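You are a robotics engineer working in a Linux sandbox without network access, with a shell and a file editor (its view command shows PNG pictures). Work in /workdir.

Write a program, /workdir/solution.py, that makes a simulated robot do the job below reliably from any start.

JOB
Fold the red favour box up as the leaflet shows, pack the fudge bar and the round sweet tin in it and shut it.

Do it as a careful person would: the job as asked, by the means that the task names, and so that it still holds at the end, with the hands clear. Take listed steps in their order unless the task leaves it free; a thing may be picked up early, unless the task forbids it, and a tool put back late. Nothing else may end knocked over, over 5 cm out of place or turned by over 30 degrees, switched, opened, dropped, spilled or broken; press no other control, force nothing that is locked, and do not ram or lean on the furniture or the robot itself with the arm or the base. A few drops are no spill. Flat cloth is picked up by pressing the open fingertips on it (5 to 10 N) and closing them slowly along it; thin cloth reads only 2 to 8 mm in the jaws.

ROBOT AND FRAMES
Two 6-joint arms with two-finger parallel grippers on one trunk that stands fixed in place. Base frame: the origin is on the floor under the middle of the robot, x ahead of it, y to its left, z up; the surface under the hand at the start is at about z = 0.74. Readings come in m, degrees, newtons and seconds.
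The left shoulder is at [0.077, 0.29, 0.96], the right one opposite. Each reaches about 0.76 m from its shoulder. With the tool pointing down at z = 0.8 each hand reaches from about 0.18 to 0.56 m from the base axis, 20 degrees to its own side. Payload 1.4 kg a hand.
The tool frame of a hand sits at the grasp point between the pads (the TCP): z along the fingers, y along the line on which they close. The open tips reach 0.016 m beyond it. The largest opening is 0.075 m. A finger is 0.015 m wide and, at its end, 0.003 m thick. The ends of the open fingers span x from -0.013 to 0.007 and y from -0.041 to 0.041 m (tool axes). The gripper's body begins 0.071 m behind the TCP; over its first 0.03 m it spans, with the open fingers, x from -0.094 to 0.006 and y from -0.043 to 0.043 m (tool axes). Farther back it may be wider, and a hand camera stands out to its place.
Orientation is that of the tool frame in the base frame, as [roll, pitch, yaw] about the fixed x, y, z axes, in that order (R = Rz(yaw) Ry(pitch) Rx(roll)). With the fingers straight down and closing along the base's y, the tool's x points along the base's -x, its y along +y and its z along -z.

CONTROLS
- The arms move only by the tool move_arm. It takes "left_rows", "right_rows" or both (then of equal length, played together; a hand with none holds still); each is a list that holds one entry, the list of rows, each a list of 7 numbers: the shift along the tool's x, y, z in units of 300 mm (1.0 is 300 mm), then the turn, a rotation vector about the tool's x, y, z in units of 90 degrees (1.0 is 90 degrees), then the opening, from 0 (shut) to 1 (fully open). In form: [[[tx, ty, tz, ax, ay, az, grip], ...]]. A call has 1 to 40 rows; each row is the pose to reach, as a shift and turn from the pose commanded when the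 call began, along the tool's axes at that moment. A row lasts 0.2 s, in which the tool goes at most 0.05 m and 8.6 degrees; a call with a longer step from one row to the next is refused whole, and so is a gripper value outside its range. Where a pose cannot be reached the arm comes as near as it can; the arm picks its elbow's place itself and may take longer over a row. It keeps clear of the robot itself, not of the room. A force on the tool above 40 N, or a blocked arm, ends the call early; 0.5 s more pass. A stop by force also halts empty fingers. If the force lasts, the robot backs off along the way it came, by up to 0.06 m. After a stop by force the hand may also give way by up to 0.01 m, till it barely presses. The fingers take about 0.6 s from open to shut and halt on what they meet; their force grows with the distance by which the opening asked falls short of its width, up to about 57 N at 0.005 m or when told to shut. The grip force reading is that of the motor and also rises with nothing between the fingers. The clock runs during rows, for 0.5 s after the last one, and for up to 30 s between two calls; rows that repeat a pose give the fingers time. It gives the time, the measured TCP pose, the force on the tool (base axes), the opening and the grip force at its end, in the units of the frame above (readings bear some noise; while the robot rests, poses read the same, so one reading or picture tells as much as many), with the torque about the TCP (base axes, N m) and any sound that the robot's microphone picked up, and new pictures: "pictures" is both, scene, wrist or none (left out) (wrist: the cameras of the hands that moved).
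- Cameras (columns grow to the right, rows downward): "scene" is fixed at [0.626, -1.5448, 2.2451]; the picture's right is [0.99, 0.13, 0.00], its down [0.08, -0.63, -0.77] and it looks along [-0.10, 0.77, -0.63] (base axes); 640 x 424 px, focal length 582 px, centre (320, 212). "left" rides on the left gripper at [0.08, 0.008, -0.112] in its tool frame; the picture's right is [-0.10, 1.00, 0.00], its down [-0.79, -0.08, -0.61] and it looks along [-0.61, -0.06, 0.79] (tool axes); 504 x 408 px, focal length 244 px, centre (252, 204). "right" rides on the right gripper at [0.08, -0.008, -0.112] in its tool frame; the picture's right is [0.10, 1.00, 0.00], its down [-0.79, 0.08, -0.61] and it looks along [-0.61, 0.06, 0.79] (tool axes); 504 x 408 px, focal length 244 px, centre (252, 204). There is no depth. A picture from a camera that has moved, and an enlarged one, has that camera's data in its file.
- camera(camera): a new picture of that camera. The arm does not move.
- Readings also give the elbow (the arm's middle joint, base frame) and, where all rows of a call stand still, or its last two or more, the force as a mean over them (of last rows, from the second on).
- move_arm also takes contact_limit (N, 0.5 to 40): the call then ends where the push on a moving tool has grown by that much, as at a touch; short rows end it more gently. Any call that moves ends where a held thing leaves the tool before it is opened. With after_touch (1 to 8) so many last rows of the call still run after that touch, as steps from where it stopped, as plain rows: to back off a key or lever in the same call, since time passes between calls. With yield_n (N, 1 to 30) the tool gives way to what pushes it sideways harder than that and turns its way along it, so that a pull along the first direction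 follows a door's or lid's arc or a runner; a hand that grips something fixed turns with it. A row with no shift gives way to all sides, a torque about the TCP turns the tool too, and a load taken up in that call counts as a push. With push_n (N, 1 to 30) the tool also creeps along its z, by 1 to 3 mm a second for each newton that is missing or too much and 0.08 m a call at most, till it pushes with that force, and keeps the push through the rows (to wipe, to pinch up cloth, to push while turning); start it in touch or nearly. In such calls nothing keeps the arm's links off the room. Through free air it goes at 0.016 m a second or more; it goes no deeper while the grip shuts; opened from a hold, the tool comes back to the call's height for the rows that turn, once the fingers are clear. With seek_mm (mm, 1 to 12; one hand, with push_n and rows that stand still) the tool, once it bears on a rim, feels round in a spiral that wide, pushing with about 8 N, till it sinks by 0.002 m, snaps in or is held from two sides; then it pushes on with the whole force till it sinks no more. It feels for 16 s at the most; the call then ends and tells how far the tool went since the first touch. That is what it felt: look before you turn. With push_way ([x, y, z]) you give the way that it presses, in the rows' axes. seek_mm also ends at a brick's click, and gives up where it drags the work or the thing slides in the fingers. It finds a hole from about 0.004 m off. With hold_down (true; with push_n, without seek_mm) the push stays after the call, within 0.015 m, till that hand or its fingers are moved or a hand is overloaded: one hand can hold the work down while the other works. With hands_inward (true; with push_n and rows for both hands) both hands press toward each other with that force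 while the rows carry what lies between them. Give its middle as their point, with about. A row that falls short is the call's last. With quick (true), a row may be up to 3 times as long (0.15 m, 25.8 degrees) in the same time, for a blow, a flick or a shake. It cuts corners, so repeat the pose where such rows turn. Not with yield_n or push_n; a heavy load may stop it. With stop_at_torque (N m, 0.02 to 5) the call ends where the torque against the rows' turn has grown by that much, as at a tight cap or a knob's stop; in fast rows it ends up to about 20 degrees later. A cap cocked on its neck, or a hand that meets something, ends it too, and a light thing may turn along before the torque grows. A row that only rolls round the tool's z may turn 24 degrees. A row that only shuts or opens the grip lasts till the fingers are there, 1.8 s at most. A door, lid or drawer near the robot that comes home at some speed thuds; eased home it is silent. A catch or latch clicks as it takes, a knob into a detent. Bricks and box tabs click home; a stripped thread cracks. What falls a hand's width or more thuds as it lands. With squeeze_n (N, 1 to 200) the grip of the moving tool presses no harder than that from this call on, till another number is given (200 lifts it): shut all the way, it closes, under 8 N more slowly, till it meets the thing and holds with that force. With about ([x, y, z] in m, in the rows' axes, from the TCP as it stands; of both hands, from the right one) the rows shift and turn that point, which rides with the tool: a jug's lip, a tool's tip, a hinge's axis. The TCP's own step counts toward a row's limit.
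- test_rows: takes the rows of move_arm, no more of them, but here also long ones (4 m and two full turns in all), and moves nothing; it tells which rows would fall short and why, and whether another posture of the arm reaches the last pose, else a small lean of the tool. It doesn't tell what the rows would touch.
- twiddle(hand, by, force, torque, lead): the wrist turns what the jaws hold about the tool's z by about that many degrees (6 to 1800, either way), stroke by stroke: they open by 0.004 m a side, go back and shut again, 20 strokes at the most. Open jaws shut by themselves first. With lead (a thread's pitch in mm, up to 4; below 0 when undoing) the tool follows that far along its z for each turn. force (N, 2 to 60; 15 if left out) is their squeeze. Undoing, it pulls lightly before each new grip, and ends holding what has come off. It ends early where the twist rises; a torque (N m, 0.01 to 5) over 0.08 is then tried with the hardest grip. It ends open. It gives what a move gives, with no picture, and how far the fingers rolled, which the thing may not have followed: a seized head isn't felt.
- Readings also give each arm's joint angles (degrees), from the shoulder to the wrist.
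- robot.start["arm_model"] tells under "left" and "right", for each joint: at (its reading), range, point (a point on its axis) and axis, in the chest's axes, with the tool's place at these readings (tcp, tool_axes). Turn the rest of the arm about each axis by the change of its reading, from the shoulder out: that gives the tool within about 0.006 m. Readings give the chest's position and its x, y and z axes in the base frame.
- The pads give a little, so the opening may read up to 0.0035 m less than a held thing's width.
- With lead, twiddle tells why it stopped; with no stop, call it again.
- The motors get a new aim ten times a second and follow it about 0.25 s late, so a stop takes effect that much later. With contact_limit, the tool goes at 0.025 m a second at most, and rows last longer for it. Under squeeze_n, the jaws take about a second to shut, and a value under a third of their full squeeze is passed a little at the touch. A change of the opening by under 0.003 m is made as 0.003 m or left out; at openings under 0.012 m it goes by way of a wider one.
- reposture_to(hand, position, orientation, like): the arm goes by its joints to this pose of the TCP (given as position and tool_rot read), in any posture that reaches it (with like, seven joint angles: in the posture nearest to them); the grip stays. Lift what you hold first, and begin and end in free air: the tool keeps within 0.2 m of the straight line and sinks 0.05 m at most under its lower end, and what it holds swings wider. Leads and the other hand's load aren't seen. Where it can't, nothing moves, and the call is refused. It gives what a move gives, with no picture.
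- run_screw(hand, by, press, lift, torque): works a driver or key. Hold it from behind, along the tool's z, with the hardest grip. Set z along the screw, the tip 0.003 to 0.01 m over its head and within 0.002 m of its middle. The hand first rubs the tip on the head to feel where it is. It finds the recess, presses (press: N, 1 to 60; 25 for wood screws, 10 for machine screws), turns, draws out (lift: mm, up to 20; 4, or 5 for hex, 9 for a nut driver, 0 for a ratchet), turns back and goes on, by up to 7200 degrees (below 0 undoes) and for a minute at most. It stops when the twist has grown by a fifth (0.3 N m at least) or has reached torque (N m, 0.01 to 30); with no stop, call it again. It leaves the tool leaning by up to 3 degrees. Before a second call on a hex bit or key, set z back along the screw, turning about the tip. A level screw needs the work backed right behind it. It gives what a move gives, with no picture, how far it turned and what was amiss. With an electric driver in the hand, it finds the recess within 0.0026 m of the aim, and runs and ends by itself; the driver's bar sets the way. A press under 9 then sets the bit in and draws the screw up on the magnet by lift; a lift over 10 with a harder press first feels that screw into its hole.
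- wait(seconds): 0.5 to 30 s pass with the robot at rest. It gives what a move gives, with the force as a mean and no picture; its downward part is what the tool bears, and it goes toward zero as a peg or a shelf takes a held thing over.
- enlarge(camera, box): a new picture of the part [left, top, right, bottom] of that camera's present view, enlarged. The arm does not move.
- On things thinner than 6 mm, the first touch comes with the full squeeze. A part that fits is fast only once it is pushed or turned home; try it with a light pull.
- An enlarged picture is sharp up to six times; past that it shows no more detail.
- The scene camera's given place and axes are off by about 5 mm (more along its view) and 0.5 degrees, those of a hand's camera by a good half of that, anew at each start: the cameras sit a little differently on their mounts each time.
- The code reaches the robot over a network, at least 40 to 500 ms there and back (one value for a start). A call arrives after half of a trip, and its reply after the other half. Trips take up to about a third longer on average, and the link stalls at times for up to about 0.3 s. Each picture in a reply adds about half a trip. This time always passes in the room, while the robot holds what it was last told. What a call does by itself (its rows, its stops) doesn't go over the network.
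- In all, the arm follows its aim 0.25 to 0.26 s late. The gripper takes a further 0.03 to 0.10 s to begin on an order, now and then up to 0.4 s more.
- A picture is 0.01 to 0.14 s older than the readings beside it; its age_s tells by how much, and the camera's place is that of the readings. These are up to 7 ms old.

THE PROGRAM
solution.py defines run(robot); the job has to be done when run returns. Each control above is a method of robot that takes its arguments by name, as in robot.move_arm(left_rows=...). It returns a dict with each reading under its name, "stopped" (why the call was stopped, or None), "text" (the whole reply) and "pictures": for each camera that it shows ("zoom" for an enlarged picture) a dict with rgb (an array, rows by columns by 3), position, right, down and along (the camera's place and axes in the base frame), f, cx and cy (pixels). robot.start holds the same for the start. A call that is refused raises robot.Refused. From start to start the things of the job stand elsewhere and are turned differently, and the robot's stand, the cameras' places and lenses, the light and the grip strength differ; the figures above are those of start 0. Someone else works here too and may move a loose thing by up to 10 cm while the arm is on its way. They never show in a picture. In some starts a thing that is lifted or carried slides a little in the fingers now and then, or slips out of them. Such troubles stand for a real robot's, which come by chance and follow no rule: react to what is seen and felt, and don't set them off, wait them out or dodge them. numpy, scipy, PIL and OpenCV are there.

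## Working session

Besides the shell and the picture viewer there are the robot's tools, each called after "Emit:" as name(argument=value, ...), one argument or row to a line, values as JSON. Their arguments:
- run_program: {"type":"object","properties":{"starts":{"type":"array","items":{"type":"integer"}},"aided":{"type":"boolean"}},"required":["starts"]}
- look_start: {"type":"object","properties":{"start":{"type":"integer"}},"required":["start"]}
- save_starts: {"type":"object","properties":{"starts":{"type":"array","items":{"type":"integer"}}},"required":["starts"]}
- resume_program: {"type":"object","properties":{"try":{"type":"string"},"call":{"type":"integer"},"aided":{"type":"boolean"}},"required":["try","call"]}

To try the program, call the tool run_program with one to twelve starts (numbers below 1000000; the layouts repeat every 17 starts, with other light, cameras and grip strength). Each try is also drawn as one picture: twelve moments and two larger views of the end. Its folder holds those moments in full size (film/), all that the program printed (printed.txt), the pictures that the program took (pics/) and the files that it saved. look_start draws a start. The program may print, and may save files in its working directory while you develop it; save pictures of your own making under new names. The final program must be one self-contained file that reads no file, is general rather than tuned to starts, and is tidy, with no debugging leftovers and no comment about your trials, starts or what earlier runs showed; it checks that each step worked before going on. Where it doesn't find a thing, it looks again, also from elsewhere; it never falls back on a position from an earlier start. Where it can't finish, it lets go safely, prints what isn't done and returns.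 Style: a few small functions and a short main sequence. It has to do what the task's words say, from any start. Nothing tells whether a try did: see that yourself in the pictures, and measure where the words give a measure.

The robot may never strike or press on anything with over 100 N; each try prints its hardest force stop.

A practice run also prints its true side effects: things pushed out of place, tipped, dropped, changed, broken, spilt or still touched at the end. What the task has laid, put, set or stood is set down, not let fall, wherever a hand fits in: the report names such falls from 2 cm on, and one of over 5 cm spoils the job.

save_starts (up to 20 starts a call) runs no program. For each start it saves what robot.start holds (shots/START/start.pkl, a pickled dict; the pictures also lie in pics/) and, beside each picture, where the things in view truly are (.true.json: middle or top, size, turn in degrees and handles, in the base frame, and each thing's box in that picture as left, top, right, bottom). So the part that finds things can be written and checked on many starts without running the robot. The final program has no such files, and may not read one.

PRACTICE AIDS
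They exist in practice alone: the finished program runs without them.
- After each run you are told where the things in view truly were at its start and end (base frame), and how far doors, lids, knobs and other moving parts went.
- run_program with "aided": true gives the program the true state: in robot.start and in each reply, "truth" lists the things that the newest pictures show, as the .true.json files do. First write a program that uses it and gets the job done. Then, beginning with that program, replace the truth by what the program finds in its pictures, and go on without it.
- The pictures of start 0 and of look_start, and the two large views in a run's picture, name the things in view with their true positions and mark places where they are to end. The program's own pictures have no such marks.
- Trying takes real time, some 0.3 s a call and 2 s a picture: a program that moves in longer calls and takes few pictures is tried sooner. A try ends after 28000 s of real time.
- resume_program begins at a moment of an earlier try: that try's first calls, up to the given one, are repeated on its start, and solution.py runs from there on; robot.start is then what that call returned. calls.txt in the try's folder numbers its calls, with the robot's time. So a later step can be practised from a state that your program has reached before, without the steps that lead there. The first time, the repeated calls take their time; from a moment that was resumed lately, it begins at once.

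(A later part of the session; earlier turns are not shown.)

View /workdir/pics/z.png

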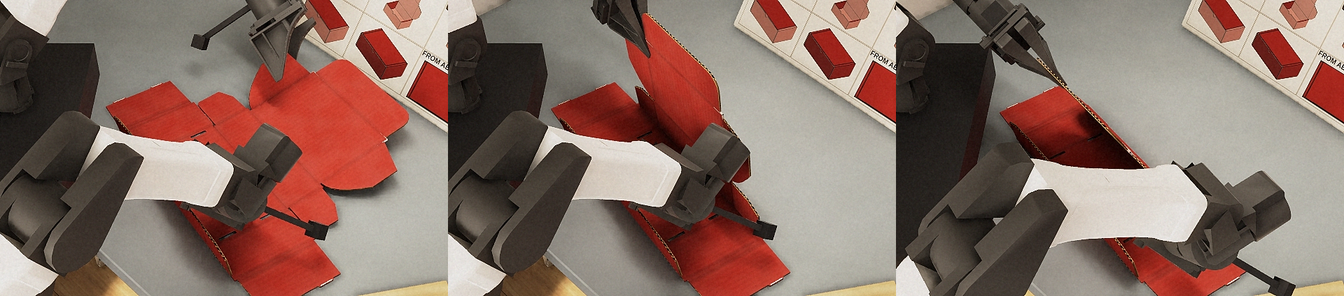

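```bash
cd /workdir/dev
python3 - <<'E'
s=open('sim.py').read()
s=s.replace('range="-100 171"','range="{-4 if "ear" in nm else -1} 171"')
open('sim.py','w').write(s)
s=open('exp.py').read()
s=s.replace("carry(a,np.clip(x,.32,.39),y-max(0,.32-x)/2-.02,-55)","carry(a,.365,.245,-66)")
a=s.index('def st_back');b=s.index('SIDE=-1')
s=s[:a]+'''def st_back(rig):
    a,b=rig.left,rig.right;c='back wall';w='left lid wing';B=rig.box
    press(b,(40,0),25,[{},{c:95}],(.7,-.1,.7))
    S=[fork(apply(B,np.array(p)/1000),Z,rig.panels({w:v})) for p,v in(((-175,205,35),18),((-165,205,6),18),((-135,205,4),40))]
    for x,k,l in((-125,5,1),(-97,10,4),(-97,22,10),(-97,36,16),(-97,52,20),(-97,66,22)):
        P=rig.panels({c:k,'lid':l,w:35});S.append(fork(apply(P['lid'],np.array((x,202,-1.4))/1000),P['lid'][:3,2],P,torque(rig,c,k)/.135,JAWS,.02))
    F=lambda k:B[:3,:3]@(0,-sin(k),cos(k))*torque(rig,c,k)/.065
    S+=[clamp(rig,'lid',(-78,198),{c:k,'lid':l,w:0},f,held=k!=70) for k,l,f in((70,20,0*Z),(95,-3,F(95)),(100,-3,F(100)-12*Z),(122,-3,F(122)-10*Z),(143,-3,-12*Z),(110,0,-Z),(80,0,0*Z))]
    P=plan(a,S);a.travel(P[0]);look(a);go(a,S,P,1,2);a.trim()
    for i,j in((2,5),(5,9),(9,10),(10,12),(12,14),(14,16)):
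        go(a,S,P,i,j);show(a,j);j in(14,) and view(rig)
        if j==12: off(b);sync(rig);park(b);rig.tracker.state[:2]=B[:2,3]
    carry(a,.38,.23,-90);a.move([a.goal],jaws=.06);sync(rig);park(a);look(a)
def sweep(a,c,xy,k1,back=True,panel=None):
    rig=a.rig;k0=rig.tracker.angle(c);r=apply(inv(PANELS[c].hinge),np.r_[xy,0]/1000)[1]
    S=[touch(rig,c,xy,{},0,15)]+[touch(rig,c,xy,{c:k},torque(rig,c,k)/r) for k in np.linspace(k0,k1,2+int((k1-k0)/22))]
    rest=.67*(k1-32)+5;S+=[touch(rig,c,xy,{c:(k1+rest)/2},0,3),touch(rig,c,xy,{c:rest},0,10)]
    P=plan(a,S,c);a.travel(P[0],jaws=0);go(a,S,P,1,-2,.02);show(a,'swept');LOCAL(rig) and view(rig,(0,-.25,.75));go(a,S,P,-2,None,.02);look(a);show(a)
def st_ears(rig):
    for side,s,a in(('left',-1,rig.left),('right',1,rig.right)):
        b=rig.other(a);press(b,(-s*40,0),12,[{}],(-s*.5,-.1,.8))
        for end,e in(('back',1),('front',-1)): sweep(a,f'{side} {end} ear',(s*150,e*102),135)
        off(b);park(a);park(b)
'''+s[b:]
s=s.replace("def st_cal(rig):","def st_cal(rig):\n    DEV.pop('off',0)")
open('exp.py','w').write(s)
E
python3 go.py local 15 cal,front,lift,back,ears | tail -n +20
```

```text
MARK front 39 t=68 [368 245 -0 -66 0] fw:78 rfe:-4 lfe:-4
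45 squeezed l tip -96 210 1 err -4 -2 -1 F -5 -17 26 w59.3/14 [369 246 0 -66 0] llw:2 Lf-/l=31 Lf+/llw=15
46 rolled l tip -100 210 3 err -5 -1 -1 F -19 -16 20 w52.7/14 [369 245 0 -66 0] llw:50 Lf-/l=28 Lf+/llw=22 Lf-/llw=18
48 pinched l tip -127 215 66 err 0 0 0 F 7 17 0 w75.0/0 [366 246 0 -67 0] llw:18 Lf+/llw=15 Lf-/llw=22 Lf-/l=20
MARK lift 48 t=81 [366 246 0 -67 0] fw:77 rfe:-4 lfe:-4 llw:18
press r [0. 1.]
50 hold r tip 44 -3 0 err 4 -3 -1 F 16 -23 31 w-1.9/47 [366 246 -0 -67 0] Rf+/f=23 Rf-/f=6
plan  l 3:h5 4:c4 5:c5 6:c6 7:c3 8:c10 9:c743 10:c743 11:c743 12:c743h4 13:j34c743h657 14:c743 15:c743
55 5 l tip -62 186 43 err -1 1 -1 F -8 18 -4 w75.0/0 [366 246 -0 -67 0] bw:12 l:9 llw:27 Rf+/f=23 Rf-/f=6 Lf+/llw=3
56 9 l tip -114 63 107 err -6 -1 2 F 3 14 3 w75.0/0 [379 245 -0 -76 0] bw:23 l:68 llw:88 Rf+/f=29 Rf-/f=14 Lf+/llw=6 Lrails/llw=2 Lf+top/tf=11 Lf+mid/llw=7
57 10 l tip -79 88 128 err -1 0 0 F -6 -16 -3 w-1.8/48 [379 245 -0 -76 0] bw:0 l:17 llw:44 Rf+/f=27 Rf-/f=8 Lf+/llw=3
58 12 l tip -76 28 122 err 2 -19 -8 F 5 14 2 w-1.8/48 [379 245 -0 -76 0] Rf+/f=22 Rf-/f=6
61 14 l tip -66 -59 65 err 6 -12 -17 F -2 -1 19 w-1.8/48 [379 245 0 -76 0] Rf+/f=22 Rf-/f=6
62 16 l tip -91 77 130 err 0 0 0 F -3 -19 -4 w-1.8/48 [379 245 0 -76 0] fw:76 
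63 carried l tip -60 85 128 err 1 0 -1 F -6 -21 -5 w-1.8/48 [379 245 0 -76 0] 
MARK back 66 t=129 [379 245 0 -76 0] fw:75 l:17 rfe:-3 lfe:-3 llw:43
press r [0.]
  STOP force [-20. -34.  13.]
Traceback (most recent call last):
  File "/tmp/loc15/prog.py", line 479, in move
    self.follow(rows, **options)
    ~~~~~~~~~~~^^^^^^^^^^^^^^^^^
  File "/tmp/loc15/prog.py", line 709, in _checked
    return _follow(arm,rows,**o)
  File "/tmp/loc15/prog.py", line 504, in follow
    raise Failed(f"the {self.hand} hand was stopped on its way")
Failed: the right hand was stopped on its way

68  l tip -102 -54 259 err 0 0 0 F 2 13 7 w75.0/0 [379 245 -0 -76 0] Rf+/f=14
68  r tip 43 -3 -1 err 0 0 0 F -3 3 0 w-1.8/48 [379 245 -0 -76 0] 
 real 25s
```

View /workdir/pics/z.png

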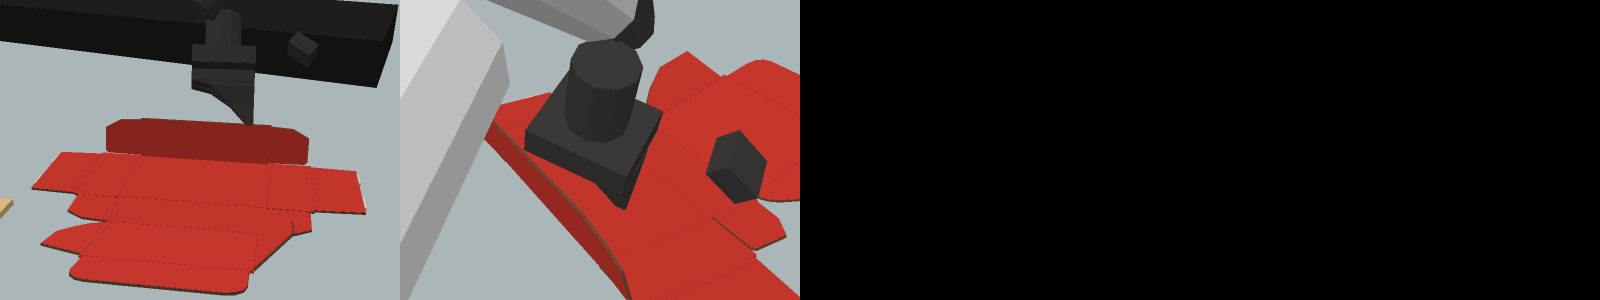

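```bash
cd /workdir/dev; python3 - <<'E'
s=open('sim.py').read()
a=s.index('    def wrench');b=s.index('    def reply')
s=s[:a]+'''    def wrench(s,h): return np.r_[-sum([f for (a,b),f in s.contacts().items() if a[0]==h[0].upper()],np.zeros(3)),0,0,0]
'''+s[b:]
open('sim.py','w').write(s)
s=open('exp.py').read()
s+='''BOX=(.38,.23,-90)
def cheat(rig,**ang):
    s=rig.robot;s.d.joint('floor').qpos[:]=np.r_[BOX[:2],TABLE+CARD/2,cos(BOX[2]/2),0,0,sin(BOX[2]/2)]
    for c,i in zip(CREASES,s.ci):
        if abbr(c) in ang: s.d.qpos[i]=np.radians(ang[abbr(c)]);s.m.qpos_spring[i]=np.radians(ang[abbr(c)]-5)
    rig.call('wait',seconds=.5);sync(rig)
def st_w(rig): sync(rig);park(rig.left);cheat(rig,fw=78,bw=78,llw=10)
'''
open('exp.py','w').write(s)
E
python3 go.py local 15 w,ears from=cal;python3 go.py local 15 w,ears from=cal set="BOX=(.36,.24,-60)" | grep -E "^(p|M|F)"
```

```text
MARK w 18 t=34 [380 230 -0 -90 0] fw:78 bw:76 llw:10
press r [0.]
20 hold r tip 43 -3 0 err 3 -3 -2 F 2 -1 13 w-1.8/48 [380 230 -0 -90 0] Rf+/f=13 Rf-/f=7
plan left back ear l 0:c17 1:c6 2:c7 3:c24 4:c16
22 swept l tip -75 45 42 err -1 2 0 F -2 0 1 w-1.8/48 [380 230 -0 -90 0] lbe:136 llw:35 Rf+/f=10 Rf-/f=5 Lrails/llw=4 Lf+/lbe=2 Lf-/lbe=3
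24  l tip -128 37 44 err 0 1 0 F 0 0 0 w-1.8/48 [380 230 -0 -90 0] bw:74 lbe:74 Rf+/f=9 Rf-/f=4 Lf-/lbe=3
plan left front ear l
26 swept l tip -75 -43 41 err -1 -1 -1 F -2 0 1 w-1.8/47 [380 230 -0 -90 0] fw:76 lfe:138 Rf+/f=8 Rf-/f=3 Lf-/lfe=2 Lf+/lfe=3
28  l tip -128 -36 44 err 0 0 0 F 0 0 0 w-1.8/48 [380 230 -0 -90 0] fw:75 lfe:75 Rf+/f=8 Rf-/f=3 Lf+/lfe=3
press l [0.]
33 hold l tip -41 -1 2 err -1 -1 1 F -2 -1 21 w-1.8/48 [380 230 -0 -90 0] Rf+/f=8 Rf-/f=3 Lf+/f=9 Lf-/f=12
plan right back ear r 1:c18 2:c4
35 swept r tip 75 48 44 err 0 3 1 F 3 -1 1 w-1.8/48 [380 230 -0 -90 0] rbe:140 Lf+/f=10 Lf-/f=13 Rf+/rbe=3 Rf-/rbe=0
37  r tip 128 38 46 err 0 0 0 F 0 0 0 w-1.8/48 [380 230 -0 -90 0] bw:72 rbe:77 Lf+/f=10 Lf-/f=13 Rf+/rbe=3
plan right front ear r 1:c3
40 swept r tip 76 -48 41 err 2 -3 -2 F 3 1 1 w-1.8/48 [380 230 -0 -90 0] rfe:140 llw:34 Lf+/f=10 Lf-/f=13 Rf-/rfe=2 Rf+/rfe=3
42  r tip 128 -37 45 err 0 1 0 F 0 0 0 w-1.8/48 [380 230 -0 -90 0] rfe:77 Lf+/f=9 Lf-/f=13 Rf+/rfe=3 Rf-/rfe=1
MARK ears 45 t=115 [380 230 -0 -90 0] fw:74 bw:72 rfe:77 rbe:76 lfe:75 lbe:73 llw:33
 real 20s
MARK w 18 t=34 [360 240 -0 -60 0] fw:78 bw:76 llw:10
press r [0.]
plan left back ear l 1:c6
plan left front ear l 0:c47 1:c70 2:c40 3:c36 4:c11
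press l [0.]
plan right back ear r 0:c63 1:c5 2:c8 3:c13
plan right front ear r
MARK ears 44 t=107 [360 240 -0 -60 0] fw:69 bw:72 rfe:76 rbe:75 lfe:-3 lbe:74 llw:7
```

View /workdir/pics/z.png

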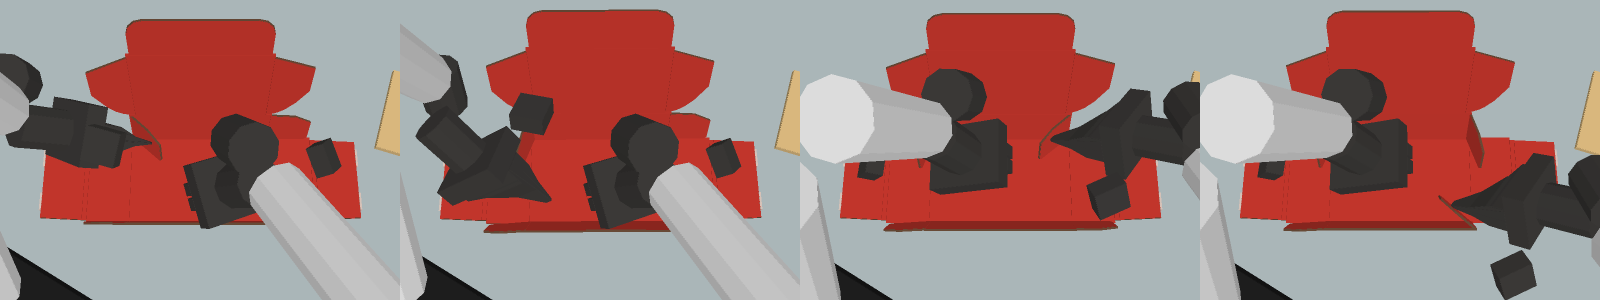

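```bash
cd /workdir/dev; cat >> exp.py <<'E'
def leaning(rig,away,tol=14): return ATTITUDES[ATTITUDES[:,:3,2]@rig.box[:3,:3]@unit(np.array(away,float))<-cos(tol)]
def chain(side,o,t,i): return {f'{side} outer wall':o,f'{side} wall top':t,f'{side} inner wall':i,**({f'{side} {e} ear':90 for e in('front','back')} if o>70 else {})}
def raise_side(a,side,s):
    rig=a.rig;B=rig.box;inw=-s*B[:3,0];A=leaning(rig,(s*.5,-.15,.85),16)
    at=lambda x,z,f,ang=None:Step(tips_at(apply(B,np.array((s*x,0,z))/1000),A),rig.panels(ang),f)
    S=[at(258,30,0*Z),at(254,3,0*Z),at(254,-1.4,-6*Z),at(246,-1.4,-5*Z+8*inw),at(245,12,6*inw),at(238,35,5*inw,chain(side,10,5,5))]
    S+=[touch(rig,f'{side} inner wall',(s*x,0),chain(side,*k),n) for x,k,n in((235,(22,10,10),2),(222,(40,14,12),2),(205,(62,14,10),2),(190,(80,10,6),2.5),(185,(97,8,4),3),(195,(70,0,0),0))]
    S+=[touch(rig,f'{side} inner wall',(s*225,0),chain(side,44,0,0),0,10)]
    P=plan(a,S,side);a.travel(P[0],jaws=0);go(a,S,P,1,2);a.trim()
    for i,j in((2,4),(4,6),(6,8),(8,11),(11,13)): go(a,S,P,i,j);show(a,j)
    look(a)
def finger(place,other,jaws,tol,panels,force,sg):
    A=closing_along(sg*other) if tol==0 else ATTITUDES[sg*ATTITUDES[:,:3,1]@other>cos(tol)]
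    return Step(tips_at(place,A)@pose(sg*jaws/2*Y),panels,force,jaws,False if tol==0 else None)
def either(a,make,tag):
    S=min((make(sg) for sg in(1,-1)),key=lambda S:a.plan(S)[1].sum());return S,plan(a,S,tag)
def roll_side(a,side,s):
    rig=a.rig;B=rig.box;out=s*B[:3,0];n=f'{side} inner wall'
    def make(sg):
        S=[]
        for x,k,off,jaws,tol,f in((222,None,12,0,70,(0,0)),(220,(60,10,8),0,0,70,(-1,0)),(218,(80,20,16),0,.01,60,(-2,-1)),(216,(92,32,28),0,.03,40,(-2,-3)),(214,(92,47,43),0,.05,25,(-1,-4)),(216,(92,64,58),0,.05,15,(-1,-6))):
            P=rig.panels(k and chain(side,*k));S.append(finger(apply(P[n],np.array((s*x,0,-1.4-off))/1000),out,jaws,tol,P,f[0]*out+f[1]*Z,sg))
        for x,z,jaws,k,f in((76,36,.036,(72,66),-6),(82,24,.028,(80,73),-8),(100,24,.01,(90,90),-6)):
            S.append(finger(apply(B,np.array((s*x,0,z))/1000),out,jaws,0,rig.panels(chain(side,90,*k)),f*Z,sg))
        return S
    S,P=either(a,make,side);dirs(rig,P);a.travel(P[0],jaws=0)
    for i,j in((1,4),(4,5),(5,6),(6,7),(7,8),(8,9)): go(a,S,P,i,j);show(a,j);LOCAL(rig) and j>4 and j!=8 and zoom(rig,(s*.1,0,.04),.08,(-s*.05,-.2,.07))
    a.move([P[-1]]*3,force=-6*Z,jaws=0);show(a,'nipped');zoom(rig,(s*.1,0,.04),.08,(-s*.05,-.2,.07))
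    a.move([P[-1],pose(.06*Z)@P[-1]@pose(-.01*Z)],jaws=.04);look(a,not LOCAL(rig));show(a,'free')
def st_sides(rig):
    for side,s,a in(('left',-1,rig.left),('right',1,rig.right)):
        b=rig.other(a);press(b,(-s*45,0),15,[{}],(-s*.5,-.1,.8));raise_side(a,side,s)
        if s<0: off(b);park(a);park(b)
def st_rollr(rig): roll_side(rig.right,'right',1);off(rig.left);park(rig.right);park(rig.left)
def st_rolll(rig): press(rig.right,(30,0),15,[{}],(.5,-.1,.8));roll_side(rig.left,'left',-1);off(rig.right);park(rig.right);park(rig.left)
E
python3 go.py local 15 w,ears from=cal q=1; python3 go.py local 15 sides,rollr,rolll from=ears
```

```text
press r [0.]
47 hold r tip 49 -3 -1 err 4 -3 -2 F 2 0 15 w-1.8/48 [380 230 -0 -90 0] Lf+/f=9 Lf-/f=13 Rf+/f=9 Rf-/f=7
plan left l 6:j4
51 4 l tip -244 0 0 err 2 0 1 F -8 -1 5 w-1.8/48 [380 230 -0 -90 0] Rf+/f=10 Rf-/f=7 Lf-/T=14 Lf+/liw=5 Lf-/liw=5
52 6 l tip -229 -2 39 err 9 -2 4 F 0 0 0 w-1.8/48 [380 230 -0 -90 0] Rf+/f=9 Rf-/f=7 Lf+/liw=5 Lf-/liw=5
53 8 l tip -179 -1 86 err 2 -1 1 F 0 0 0 w-1.8/48 [380 230 -0 -90 0] Rf+/f=8 Rf-/f=6
54 11 l tip -97 -2 75 err 1 -2 -2 F 0 0 0 w-1.8/48 [380 230 -0 -90 0] Rf+/f=8 Rf-/f=6
55 13 l tip -200 0 73 err 0 0 0 F 0 0 0 w-1.8/48 [380 230 -0 -90 0] Rf+/f=8 Rf-/f=6
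press l [0.]
61 hold l tip -46 0 2 err -1 0 1 F -2 -1 22 w-1.8/48 [380 230 -0 -90 0] lbe:73 Rf+/f=8 Rf-/f=6 Lf+/f=18 Lf-/f=15
plan right r
65 4 r tip 244 1 -1 err -2 1 0 F 8 0 3 w-1.9/47 [380 230 -0 -90 0] lfe:74 Lf+/f=14 Lf-/f=11 Rf-/T=13 Rf+/riw=8
66 6 r tip 235 2 37 err -3 2 2 F 2 0 1 w-1.8/47 [380 230 -0 -90 0] row:4 rwt:14 riw:13 Lf+/f=14 Lf-/f=11 Rf+/riw=8
67 8 r tip 179 1 89 err -1 1 4 F 2 1 1 w-1.8/48 [380 230 -0 -90 0] row:19 rwt:35 riw:31 Lf+/f=14 Lf-/f=11 Rf+/riw=3 Rf-/riw=3
68 11 r tip 97 0 78 err -1 0 2 F 1 0 1 w-1.8/48 [380 230 -0 -90 0] row:26 rwt:60 riw:51 Lf+/f=17 Lf-/f=13 Rf-/riw=2
69 13 r tip 200 0 73 err 0 0 0 F 0 0 0 w-1.8/48 [380 230 -0 -90 0] row:7 rwt:24 riw:17 Lf+/f=15 Lf-/f=12 Rf-/riw=3
MARK sides 70 t=171 [380 230 -0 -90 0] fw:73 bw:72 rfe:76 rbe:75 row:7 rwt:24 riw:17 lfe:74 lbe:73 llw:32
plan right r
[[ 6  6  6  6  4  2  0  0  0]
 [ 1 -1 -1 -1 -2 -4 -5 -4 -3]
 [ 8  8  8  8  9  9  9  9 10]]
72 4 r tip 81 0 84 err -3 0 4 F 2 -1 6 w29.9/1 [380 230 -0 -90 0] rfe:83 rbe:86 row:52 rwt:60 riw:49 Lf+/f=14 Lf-/f=11 Rf+/riw=2 Rf-/riw=7
73 5 r tip 65 0 85 err -25 -1 24 F -1 -2 21 w49.6/5 [380 230 -0 -90 0] rfe:90 rbe:94 row:56 rwt:58 riw:51 Lf+/f=14 Lf-/f=10 Rf-/riw=21
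74 6 r tip 47 0 78 err -47 -1 34 F -6 -4 27 w49.3/8 [380 230 -0 -90 0] fw:76 bw:75 rfe:117 rbe:122 row:71 rwt:55 riw:53 Lf+/f=14 Lf-/f=10 Rf-/riw=28
75 7 r tip 43 1 67 err -51 1 31 F -7 -8 32 w35.4/7 [380 230 -0 -90 0] fw:82 bw:81 l:-2 rfe:133 rbe:139 row:79 rwt:53 riw:55 Lf+/f=14 Lf-/f=10 Rf-/riw=33 Lwrist/l=1
  STOP force [-8.  4. 42.]
Traceback (most recent call last):
  File "/tmp/loc15/prog.py", line 479, in move
    self.follow(rows, **options)
    ~~~~~~~~~~~^^^^^^^^^^^^^^^^^
  File "/tmp/loc15/prog.py", line 709, in _checked
    return _follow(arm,rows,**o)
  File "/tmp/loc15/prog.py", line 504, in follow
    raise Failed(f"the {self.hand} hand was stopped on its way")
Failed: the right hand was stopped on its way

76  l tip -46 0 2 err 0 0 1 F -1 -1 25 w-1.8/48 [380 230 -0 -90 0] fw:78 rfe:87 rbe:133 rwt:51 Lf+/f=14 Lf-/f=11 Lwrist/l=3 Rf-/riw=43
76  r tip 47 1 66 err 0 0 0 F 2 -1 5 w28.0/0 [380 230 -0 -90 0] 
 real 12s
```

View /workdir/pics/z.png

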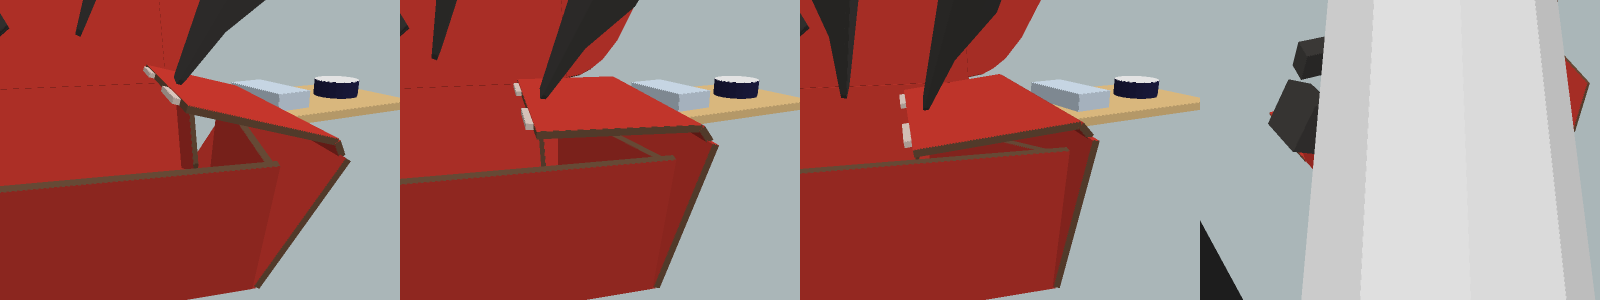

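```bash
cd /workdir/dev; python3 - <<'E'
s=open('exp.py').read()
s=s.replace("((222,None,12,0,70,(0,0)),(220,(60,10,8),0,0,70,(-1,0)),(218,(80,20,16),0,.01,60,(-2,-1)),(216,(92,32,28),0,.03,40,(-2,-3)),(214,(92,47,43),0,.05,25,(-1,-4)),(216,(92,64,58),0,.05,15,(-1,-6)))",
"((212,None,12,0,70,(0,0)),(212,(60,5,5),0,0.02,60,(-1,0)),(212,(80,15,13),0,.06,45,(-2,-1)),(213,(92,30,27),0,.07,30,(-2,-3)),(214,(92,47,43),0,.06,20,(-2,-4)),(216,(92,62,56),0,.045,0,(-1,-5)))")
s=s.replace("((76,36,.036,(72,66),-6),(82,24,.028,(80,73),-8),(100,24,.01,(90,90),-6))","((76,36,.036,(72,66),-5),(82,26,.028,(80,73),-5),(100,24,.01,(90,90),-5))")
s+='''def st_h(rig):
    cheat(rig,row=44,low=44);press(rig.left,(-55,0),15,[{}],(-.5,-.1,.8))
'''
open('exp.py','w').write(s)
E
python3 go.py local 15 h,rollr,rolll from=ears
```

```text
press l [0.]
48 hold l tip -57 -2 2 err -2 -2 1 F -2 -2 23 w-1.8/47 [380 230 -0 -90 0] row:42 low:42 Lf+/f=16 Lf-/f=13
MARK h 48 t=120 [380 230 -0 -90 0] fw:74 bw:72 rfe:77 rbe:76 row:42 lfe:74 lbe:73 low:42 llw:33
plan right r
[[ 7  6  4  4  2  0  0  0  0]
 [ 1  1  0 -2 -4 -6 -5 -5 -4]
 [ 7  8  9  9  9  8  9  9  9]]
50 4 r tip 107 4 76 err 0 3 0 F 2 1 2 w70.0/1 [380 230 -0 -90 0] rfe:89 rbe:89 row:88 rwt:33 riw:29 Lf+/f=19 Lf-/f=11 Rf+/riw=3
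51 5 r tip 96 3 64 err -1 2 0 F 2 1 3 w59.9/1 [380 230 -0 -90 0] row:86 rwt:46 riw:48 Lf+/f=22 Lf-/f=13 Rf+/riw=4
52 6 r tip 88 1 55 err -3 1 3 F 2 -1 8 w44.9/1 [380 230 -0 -90 0] rfe:92 rbe:92 row:90 rwt:31 riw:83 Lf+/f=22 Lf-/f=13 Rf+/riw=9
53 7 r tip 89 2 52 err -5 2 16 F 2 -5 25 w36.6/6 [380 230 -0 -90 0] rfe:94 rbe:94 row:91 rwt:23 riw:97 Lf+/f=18 Lf-/f=10 Rf+/riw=21 Rf-/row=12
  STOP force [-10.  -7.  39.]
Traceback (most recent call last):
  File "/tmp/loc15/prog.py", line 479, in move
    self.follow(rows, **options)
    ~~~~~~~~~~~^^^^^^^^^^^^^^^^^
  File "/tmp/loc15/prog.py", line 709, in _checked
    return _follow(arm,rows,**o)
  File "/tmp/loc15/prog.py", line 504, in follow
    raise Failed(f"the {self.hand} hand was stopped on its way")
Failed: the right hand was stopped on its way

54  l tip -57 -1 2 err -2 -1 1 F -1 -2 27 w-1.8/47 [380 230 -0 -90 0] rfe:90 rbe:90 row:89 rwt:20 riw:107 Lf+/f=17 Lf-/f=10 Rf-/row=56 Rf+/riw=53 Rf-/rwt=1
54  r tip 93 2 51 err 0 0 0 F 5 -1 5 w31.6/41 [380 230 -0 -90 0] 
 real 3s
```

View /workdir/pics/z.png

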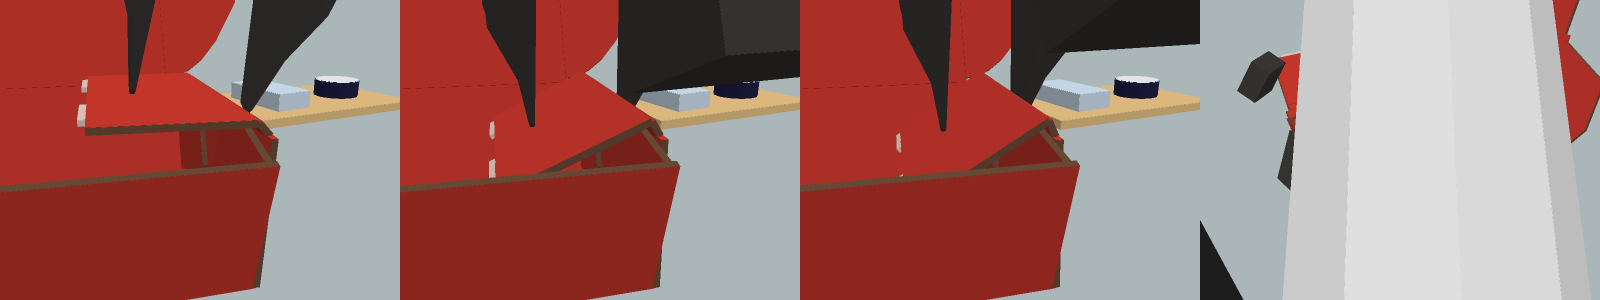

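```bash
cd /workdir; ls -la dev dev/src; wc -l dev/*.py dev/src/*.py
```

```text
dev:
total 256
drwxr-xr-x 3 agent agent  4096 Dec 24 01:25 .
drwxr-xr-x 7 agent agent  4096 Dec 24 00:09 ..
-rw-r--r-- 1 agent agent   555 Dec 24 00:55 base.py
-rw-r--r-- 1 agent agent  3371 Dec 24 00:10 cal.py
-rw-r--r-- 1 agent agent  2742 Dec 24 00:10 cal2.py
-rw-r--r-- 1 agent agent 77149 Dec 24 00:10 calres.pkl
-rw-r--r-- 1 agent agent  2678 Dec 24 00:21 colfit.py
-rw-r--r-- 1 agent agent  2487 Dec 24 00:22 colfit2.py
-rw-r--r-- 1 agent agent   850 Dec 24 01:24 dbg.py
-rw-r--r-- 1 agent agent  1488 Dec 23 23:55 dry.py
-rw-r--r-- 1 agent agent  1209 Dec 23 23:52 e1.py
-rw-r--r-- 1 agent agent  1044 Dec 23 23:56 e2.py
-rw-r--r-- 1 agent agent  1322 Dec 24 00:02 e3.py
-rw-r--r-- 1 agent agent   976 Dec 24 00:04 e4.py
-rw-r--r-- 1 agent agent  1546 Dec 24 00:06 e5.py
-rw-r--r-- 1 agent agent  1518 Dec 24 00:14 e6.py
-rw-r--r-- 1 agent agent  1560 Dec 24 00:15 e6b.py
-rw-r--r-- 1 agent agent  1512 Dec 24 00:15 e7.py
-rw-r--r-- 1 agent agent  1911 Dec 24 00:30 e8.py
-rw-r--r-- 1 agent agent 11534 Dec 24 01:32 exp.py
-rw-r--r-- 1 agent agent   599 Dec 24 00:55 f1.py
-rw-r--r-- 1 agent agent   490 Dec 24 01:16 f2.py
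-rw-r--r-- 1 agent agent   680 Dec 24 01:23 f3.py
-rw-r--r-- 1 agent agent  1584 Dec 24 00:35 fing.py
-rw-r--r-- 1 agent agent   769 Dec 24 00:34 fr.py
-rw-r--r-- 1 agent agent  1636 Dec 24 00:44 go.py
-rw-r--r-- 1 agent agent  4751 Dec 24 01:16 harness.py
-rw-r--r-- 1 agent agent   602 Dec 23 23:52 kin.py
-rwxr-xr-x 1 agent agent   390 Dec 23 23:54 last.sh
-rw-r--r-- 1 agent agent  1410 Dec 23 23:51 lay.py
-rw-r--r-- 1 agent agent  5425 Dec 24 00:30 lib0.py
-rw-r--r-- 1 agent agent  5075 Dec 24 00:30 lib1.py
-rw-r--r-- 1 agent agent   614 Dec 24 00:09 rect.py
-rw-r--r-- 1 agent agent 15503 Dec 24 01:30 sim.py
drwxr-xr-x 2 agent agent  4096 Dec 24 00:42 src
-rw-r--r-- 1 agent agent  1523 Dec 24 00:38 t1.py
-rw-r--r-- 1 agent agent  1956 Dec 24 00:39 t2.py
-rw-r--r-- 1 agent agent  1132 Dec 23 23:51 util.py

dev/src:
total 44
drwxr-xr-x 2 agent agent  4096 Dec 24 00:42 .
drwxr-xr-x 3 agent agent  4096 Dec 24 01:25 ..
-rw-r--r-- 1 agent agent  7342 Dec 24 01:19 a_geom.py
-rw-r--r-- 1 agent agent  8754 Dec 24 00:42 b_vision.py
-rw-r--r-- 1 agent agent 13574 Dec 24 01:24 c_motion.py
     9 dev/base.py
    52 dev/cal.py
    43 dev/cal2.py
    40 dev/colfit.py
    42 dev/colfit2.py
    18 dev/dbg.py
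    26 dev/dry.py
    23 dev/e1.py
    19 dev/e2.py
    25 dev/e3.py
    20 dev/e4.py
    25 dev/e5.py
    26 dev/e6.py
    26 dev/e6b.py
    30 dev/e7.py
    31 dev/e8.py
   153 dev/exp.py
    14 dev/f1.py
     9 dev/f2.py
    10 dev/f3.py
    21 dev/fing.py
    15 dev/fr.py
    23 dev/go.py
    72 dev/harness.py
    12 dev/kin.py
    27 dev/lay.py
    92 dev/lib0.py
    82 dev/lib1.py
    12 dev/rect.py
   190 dev/sim.py
    26 dev/t1.py
    30 dev/t2.py
    22 dev/util.py
   185 dev/src/a_geom.py
   181 dev/src/b_vision.py
   272 dev/src/c_motion.py
  1903 total
```

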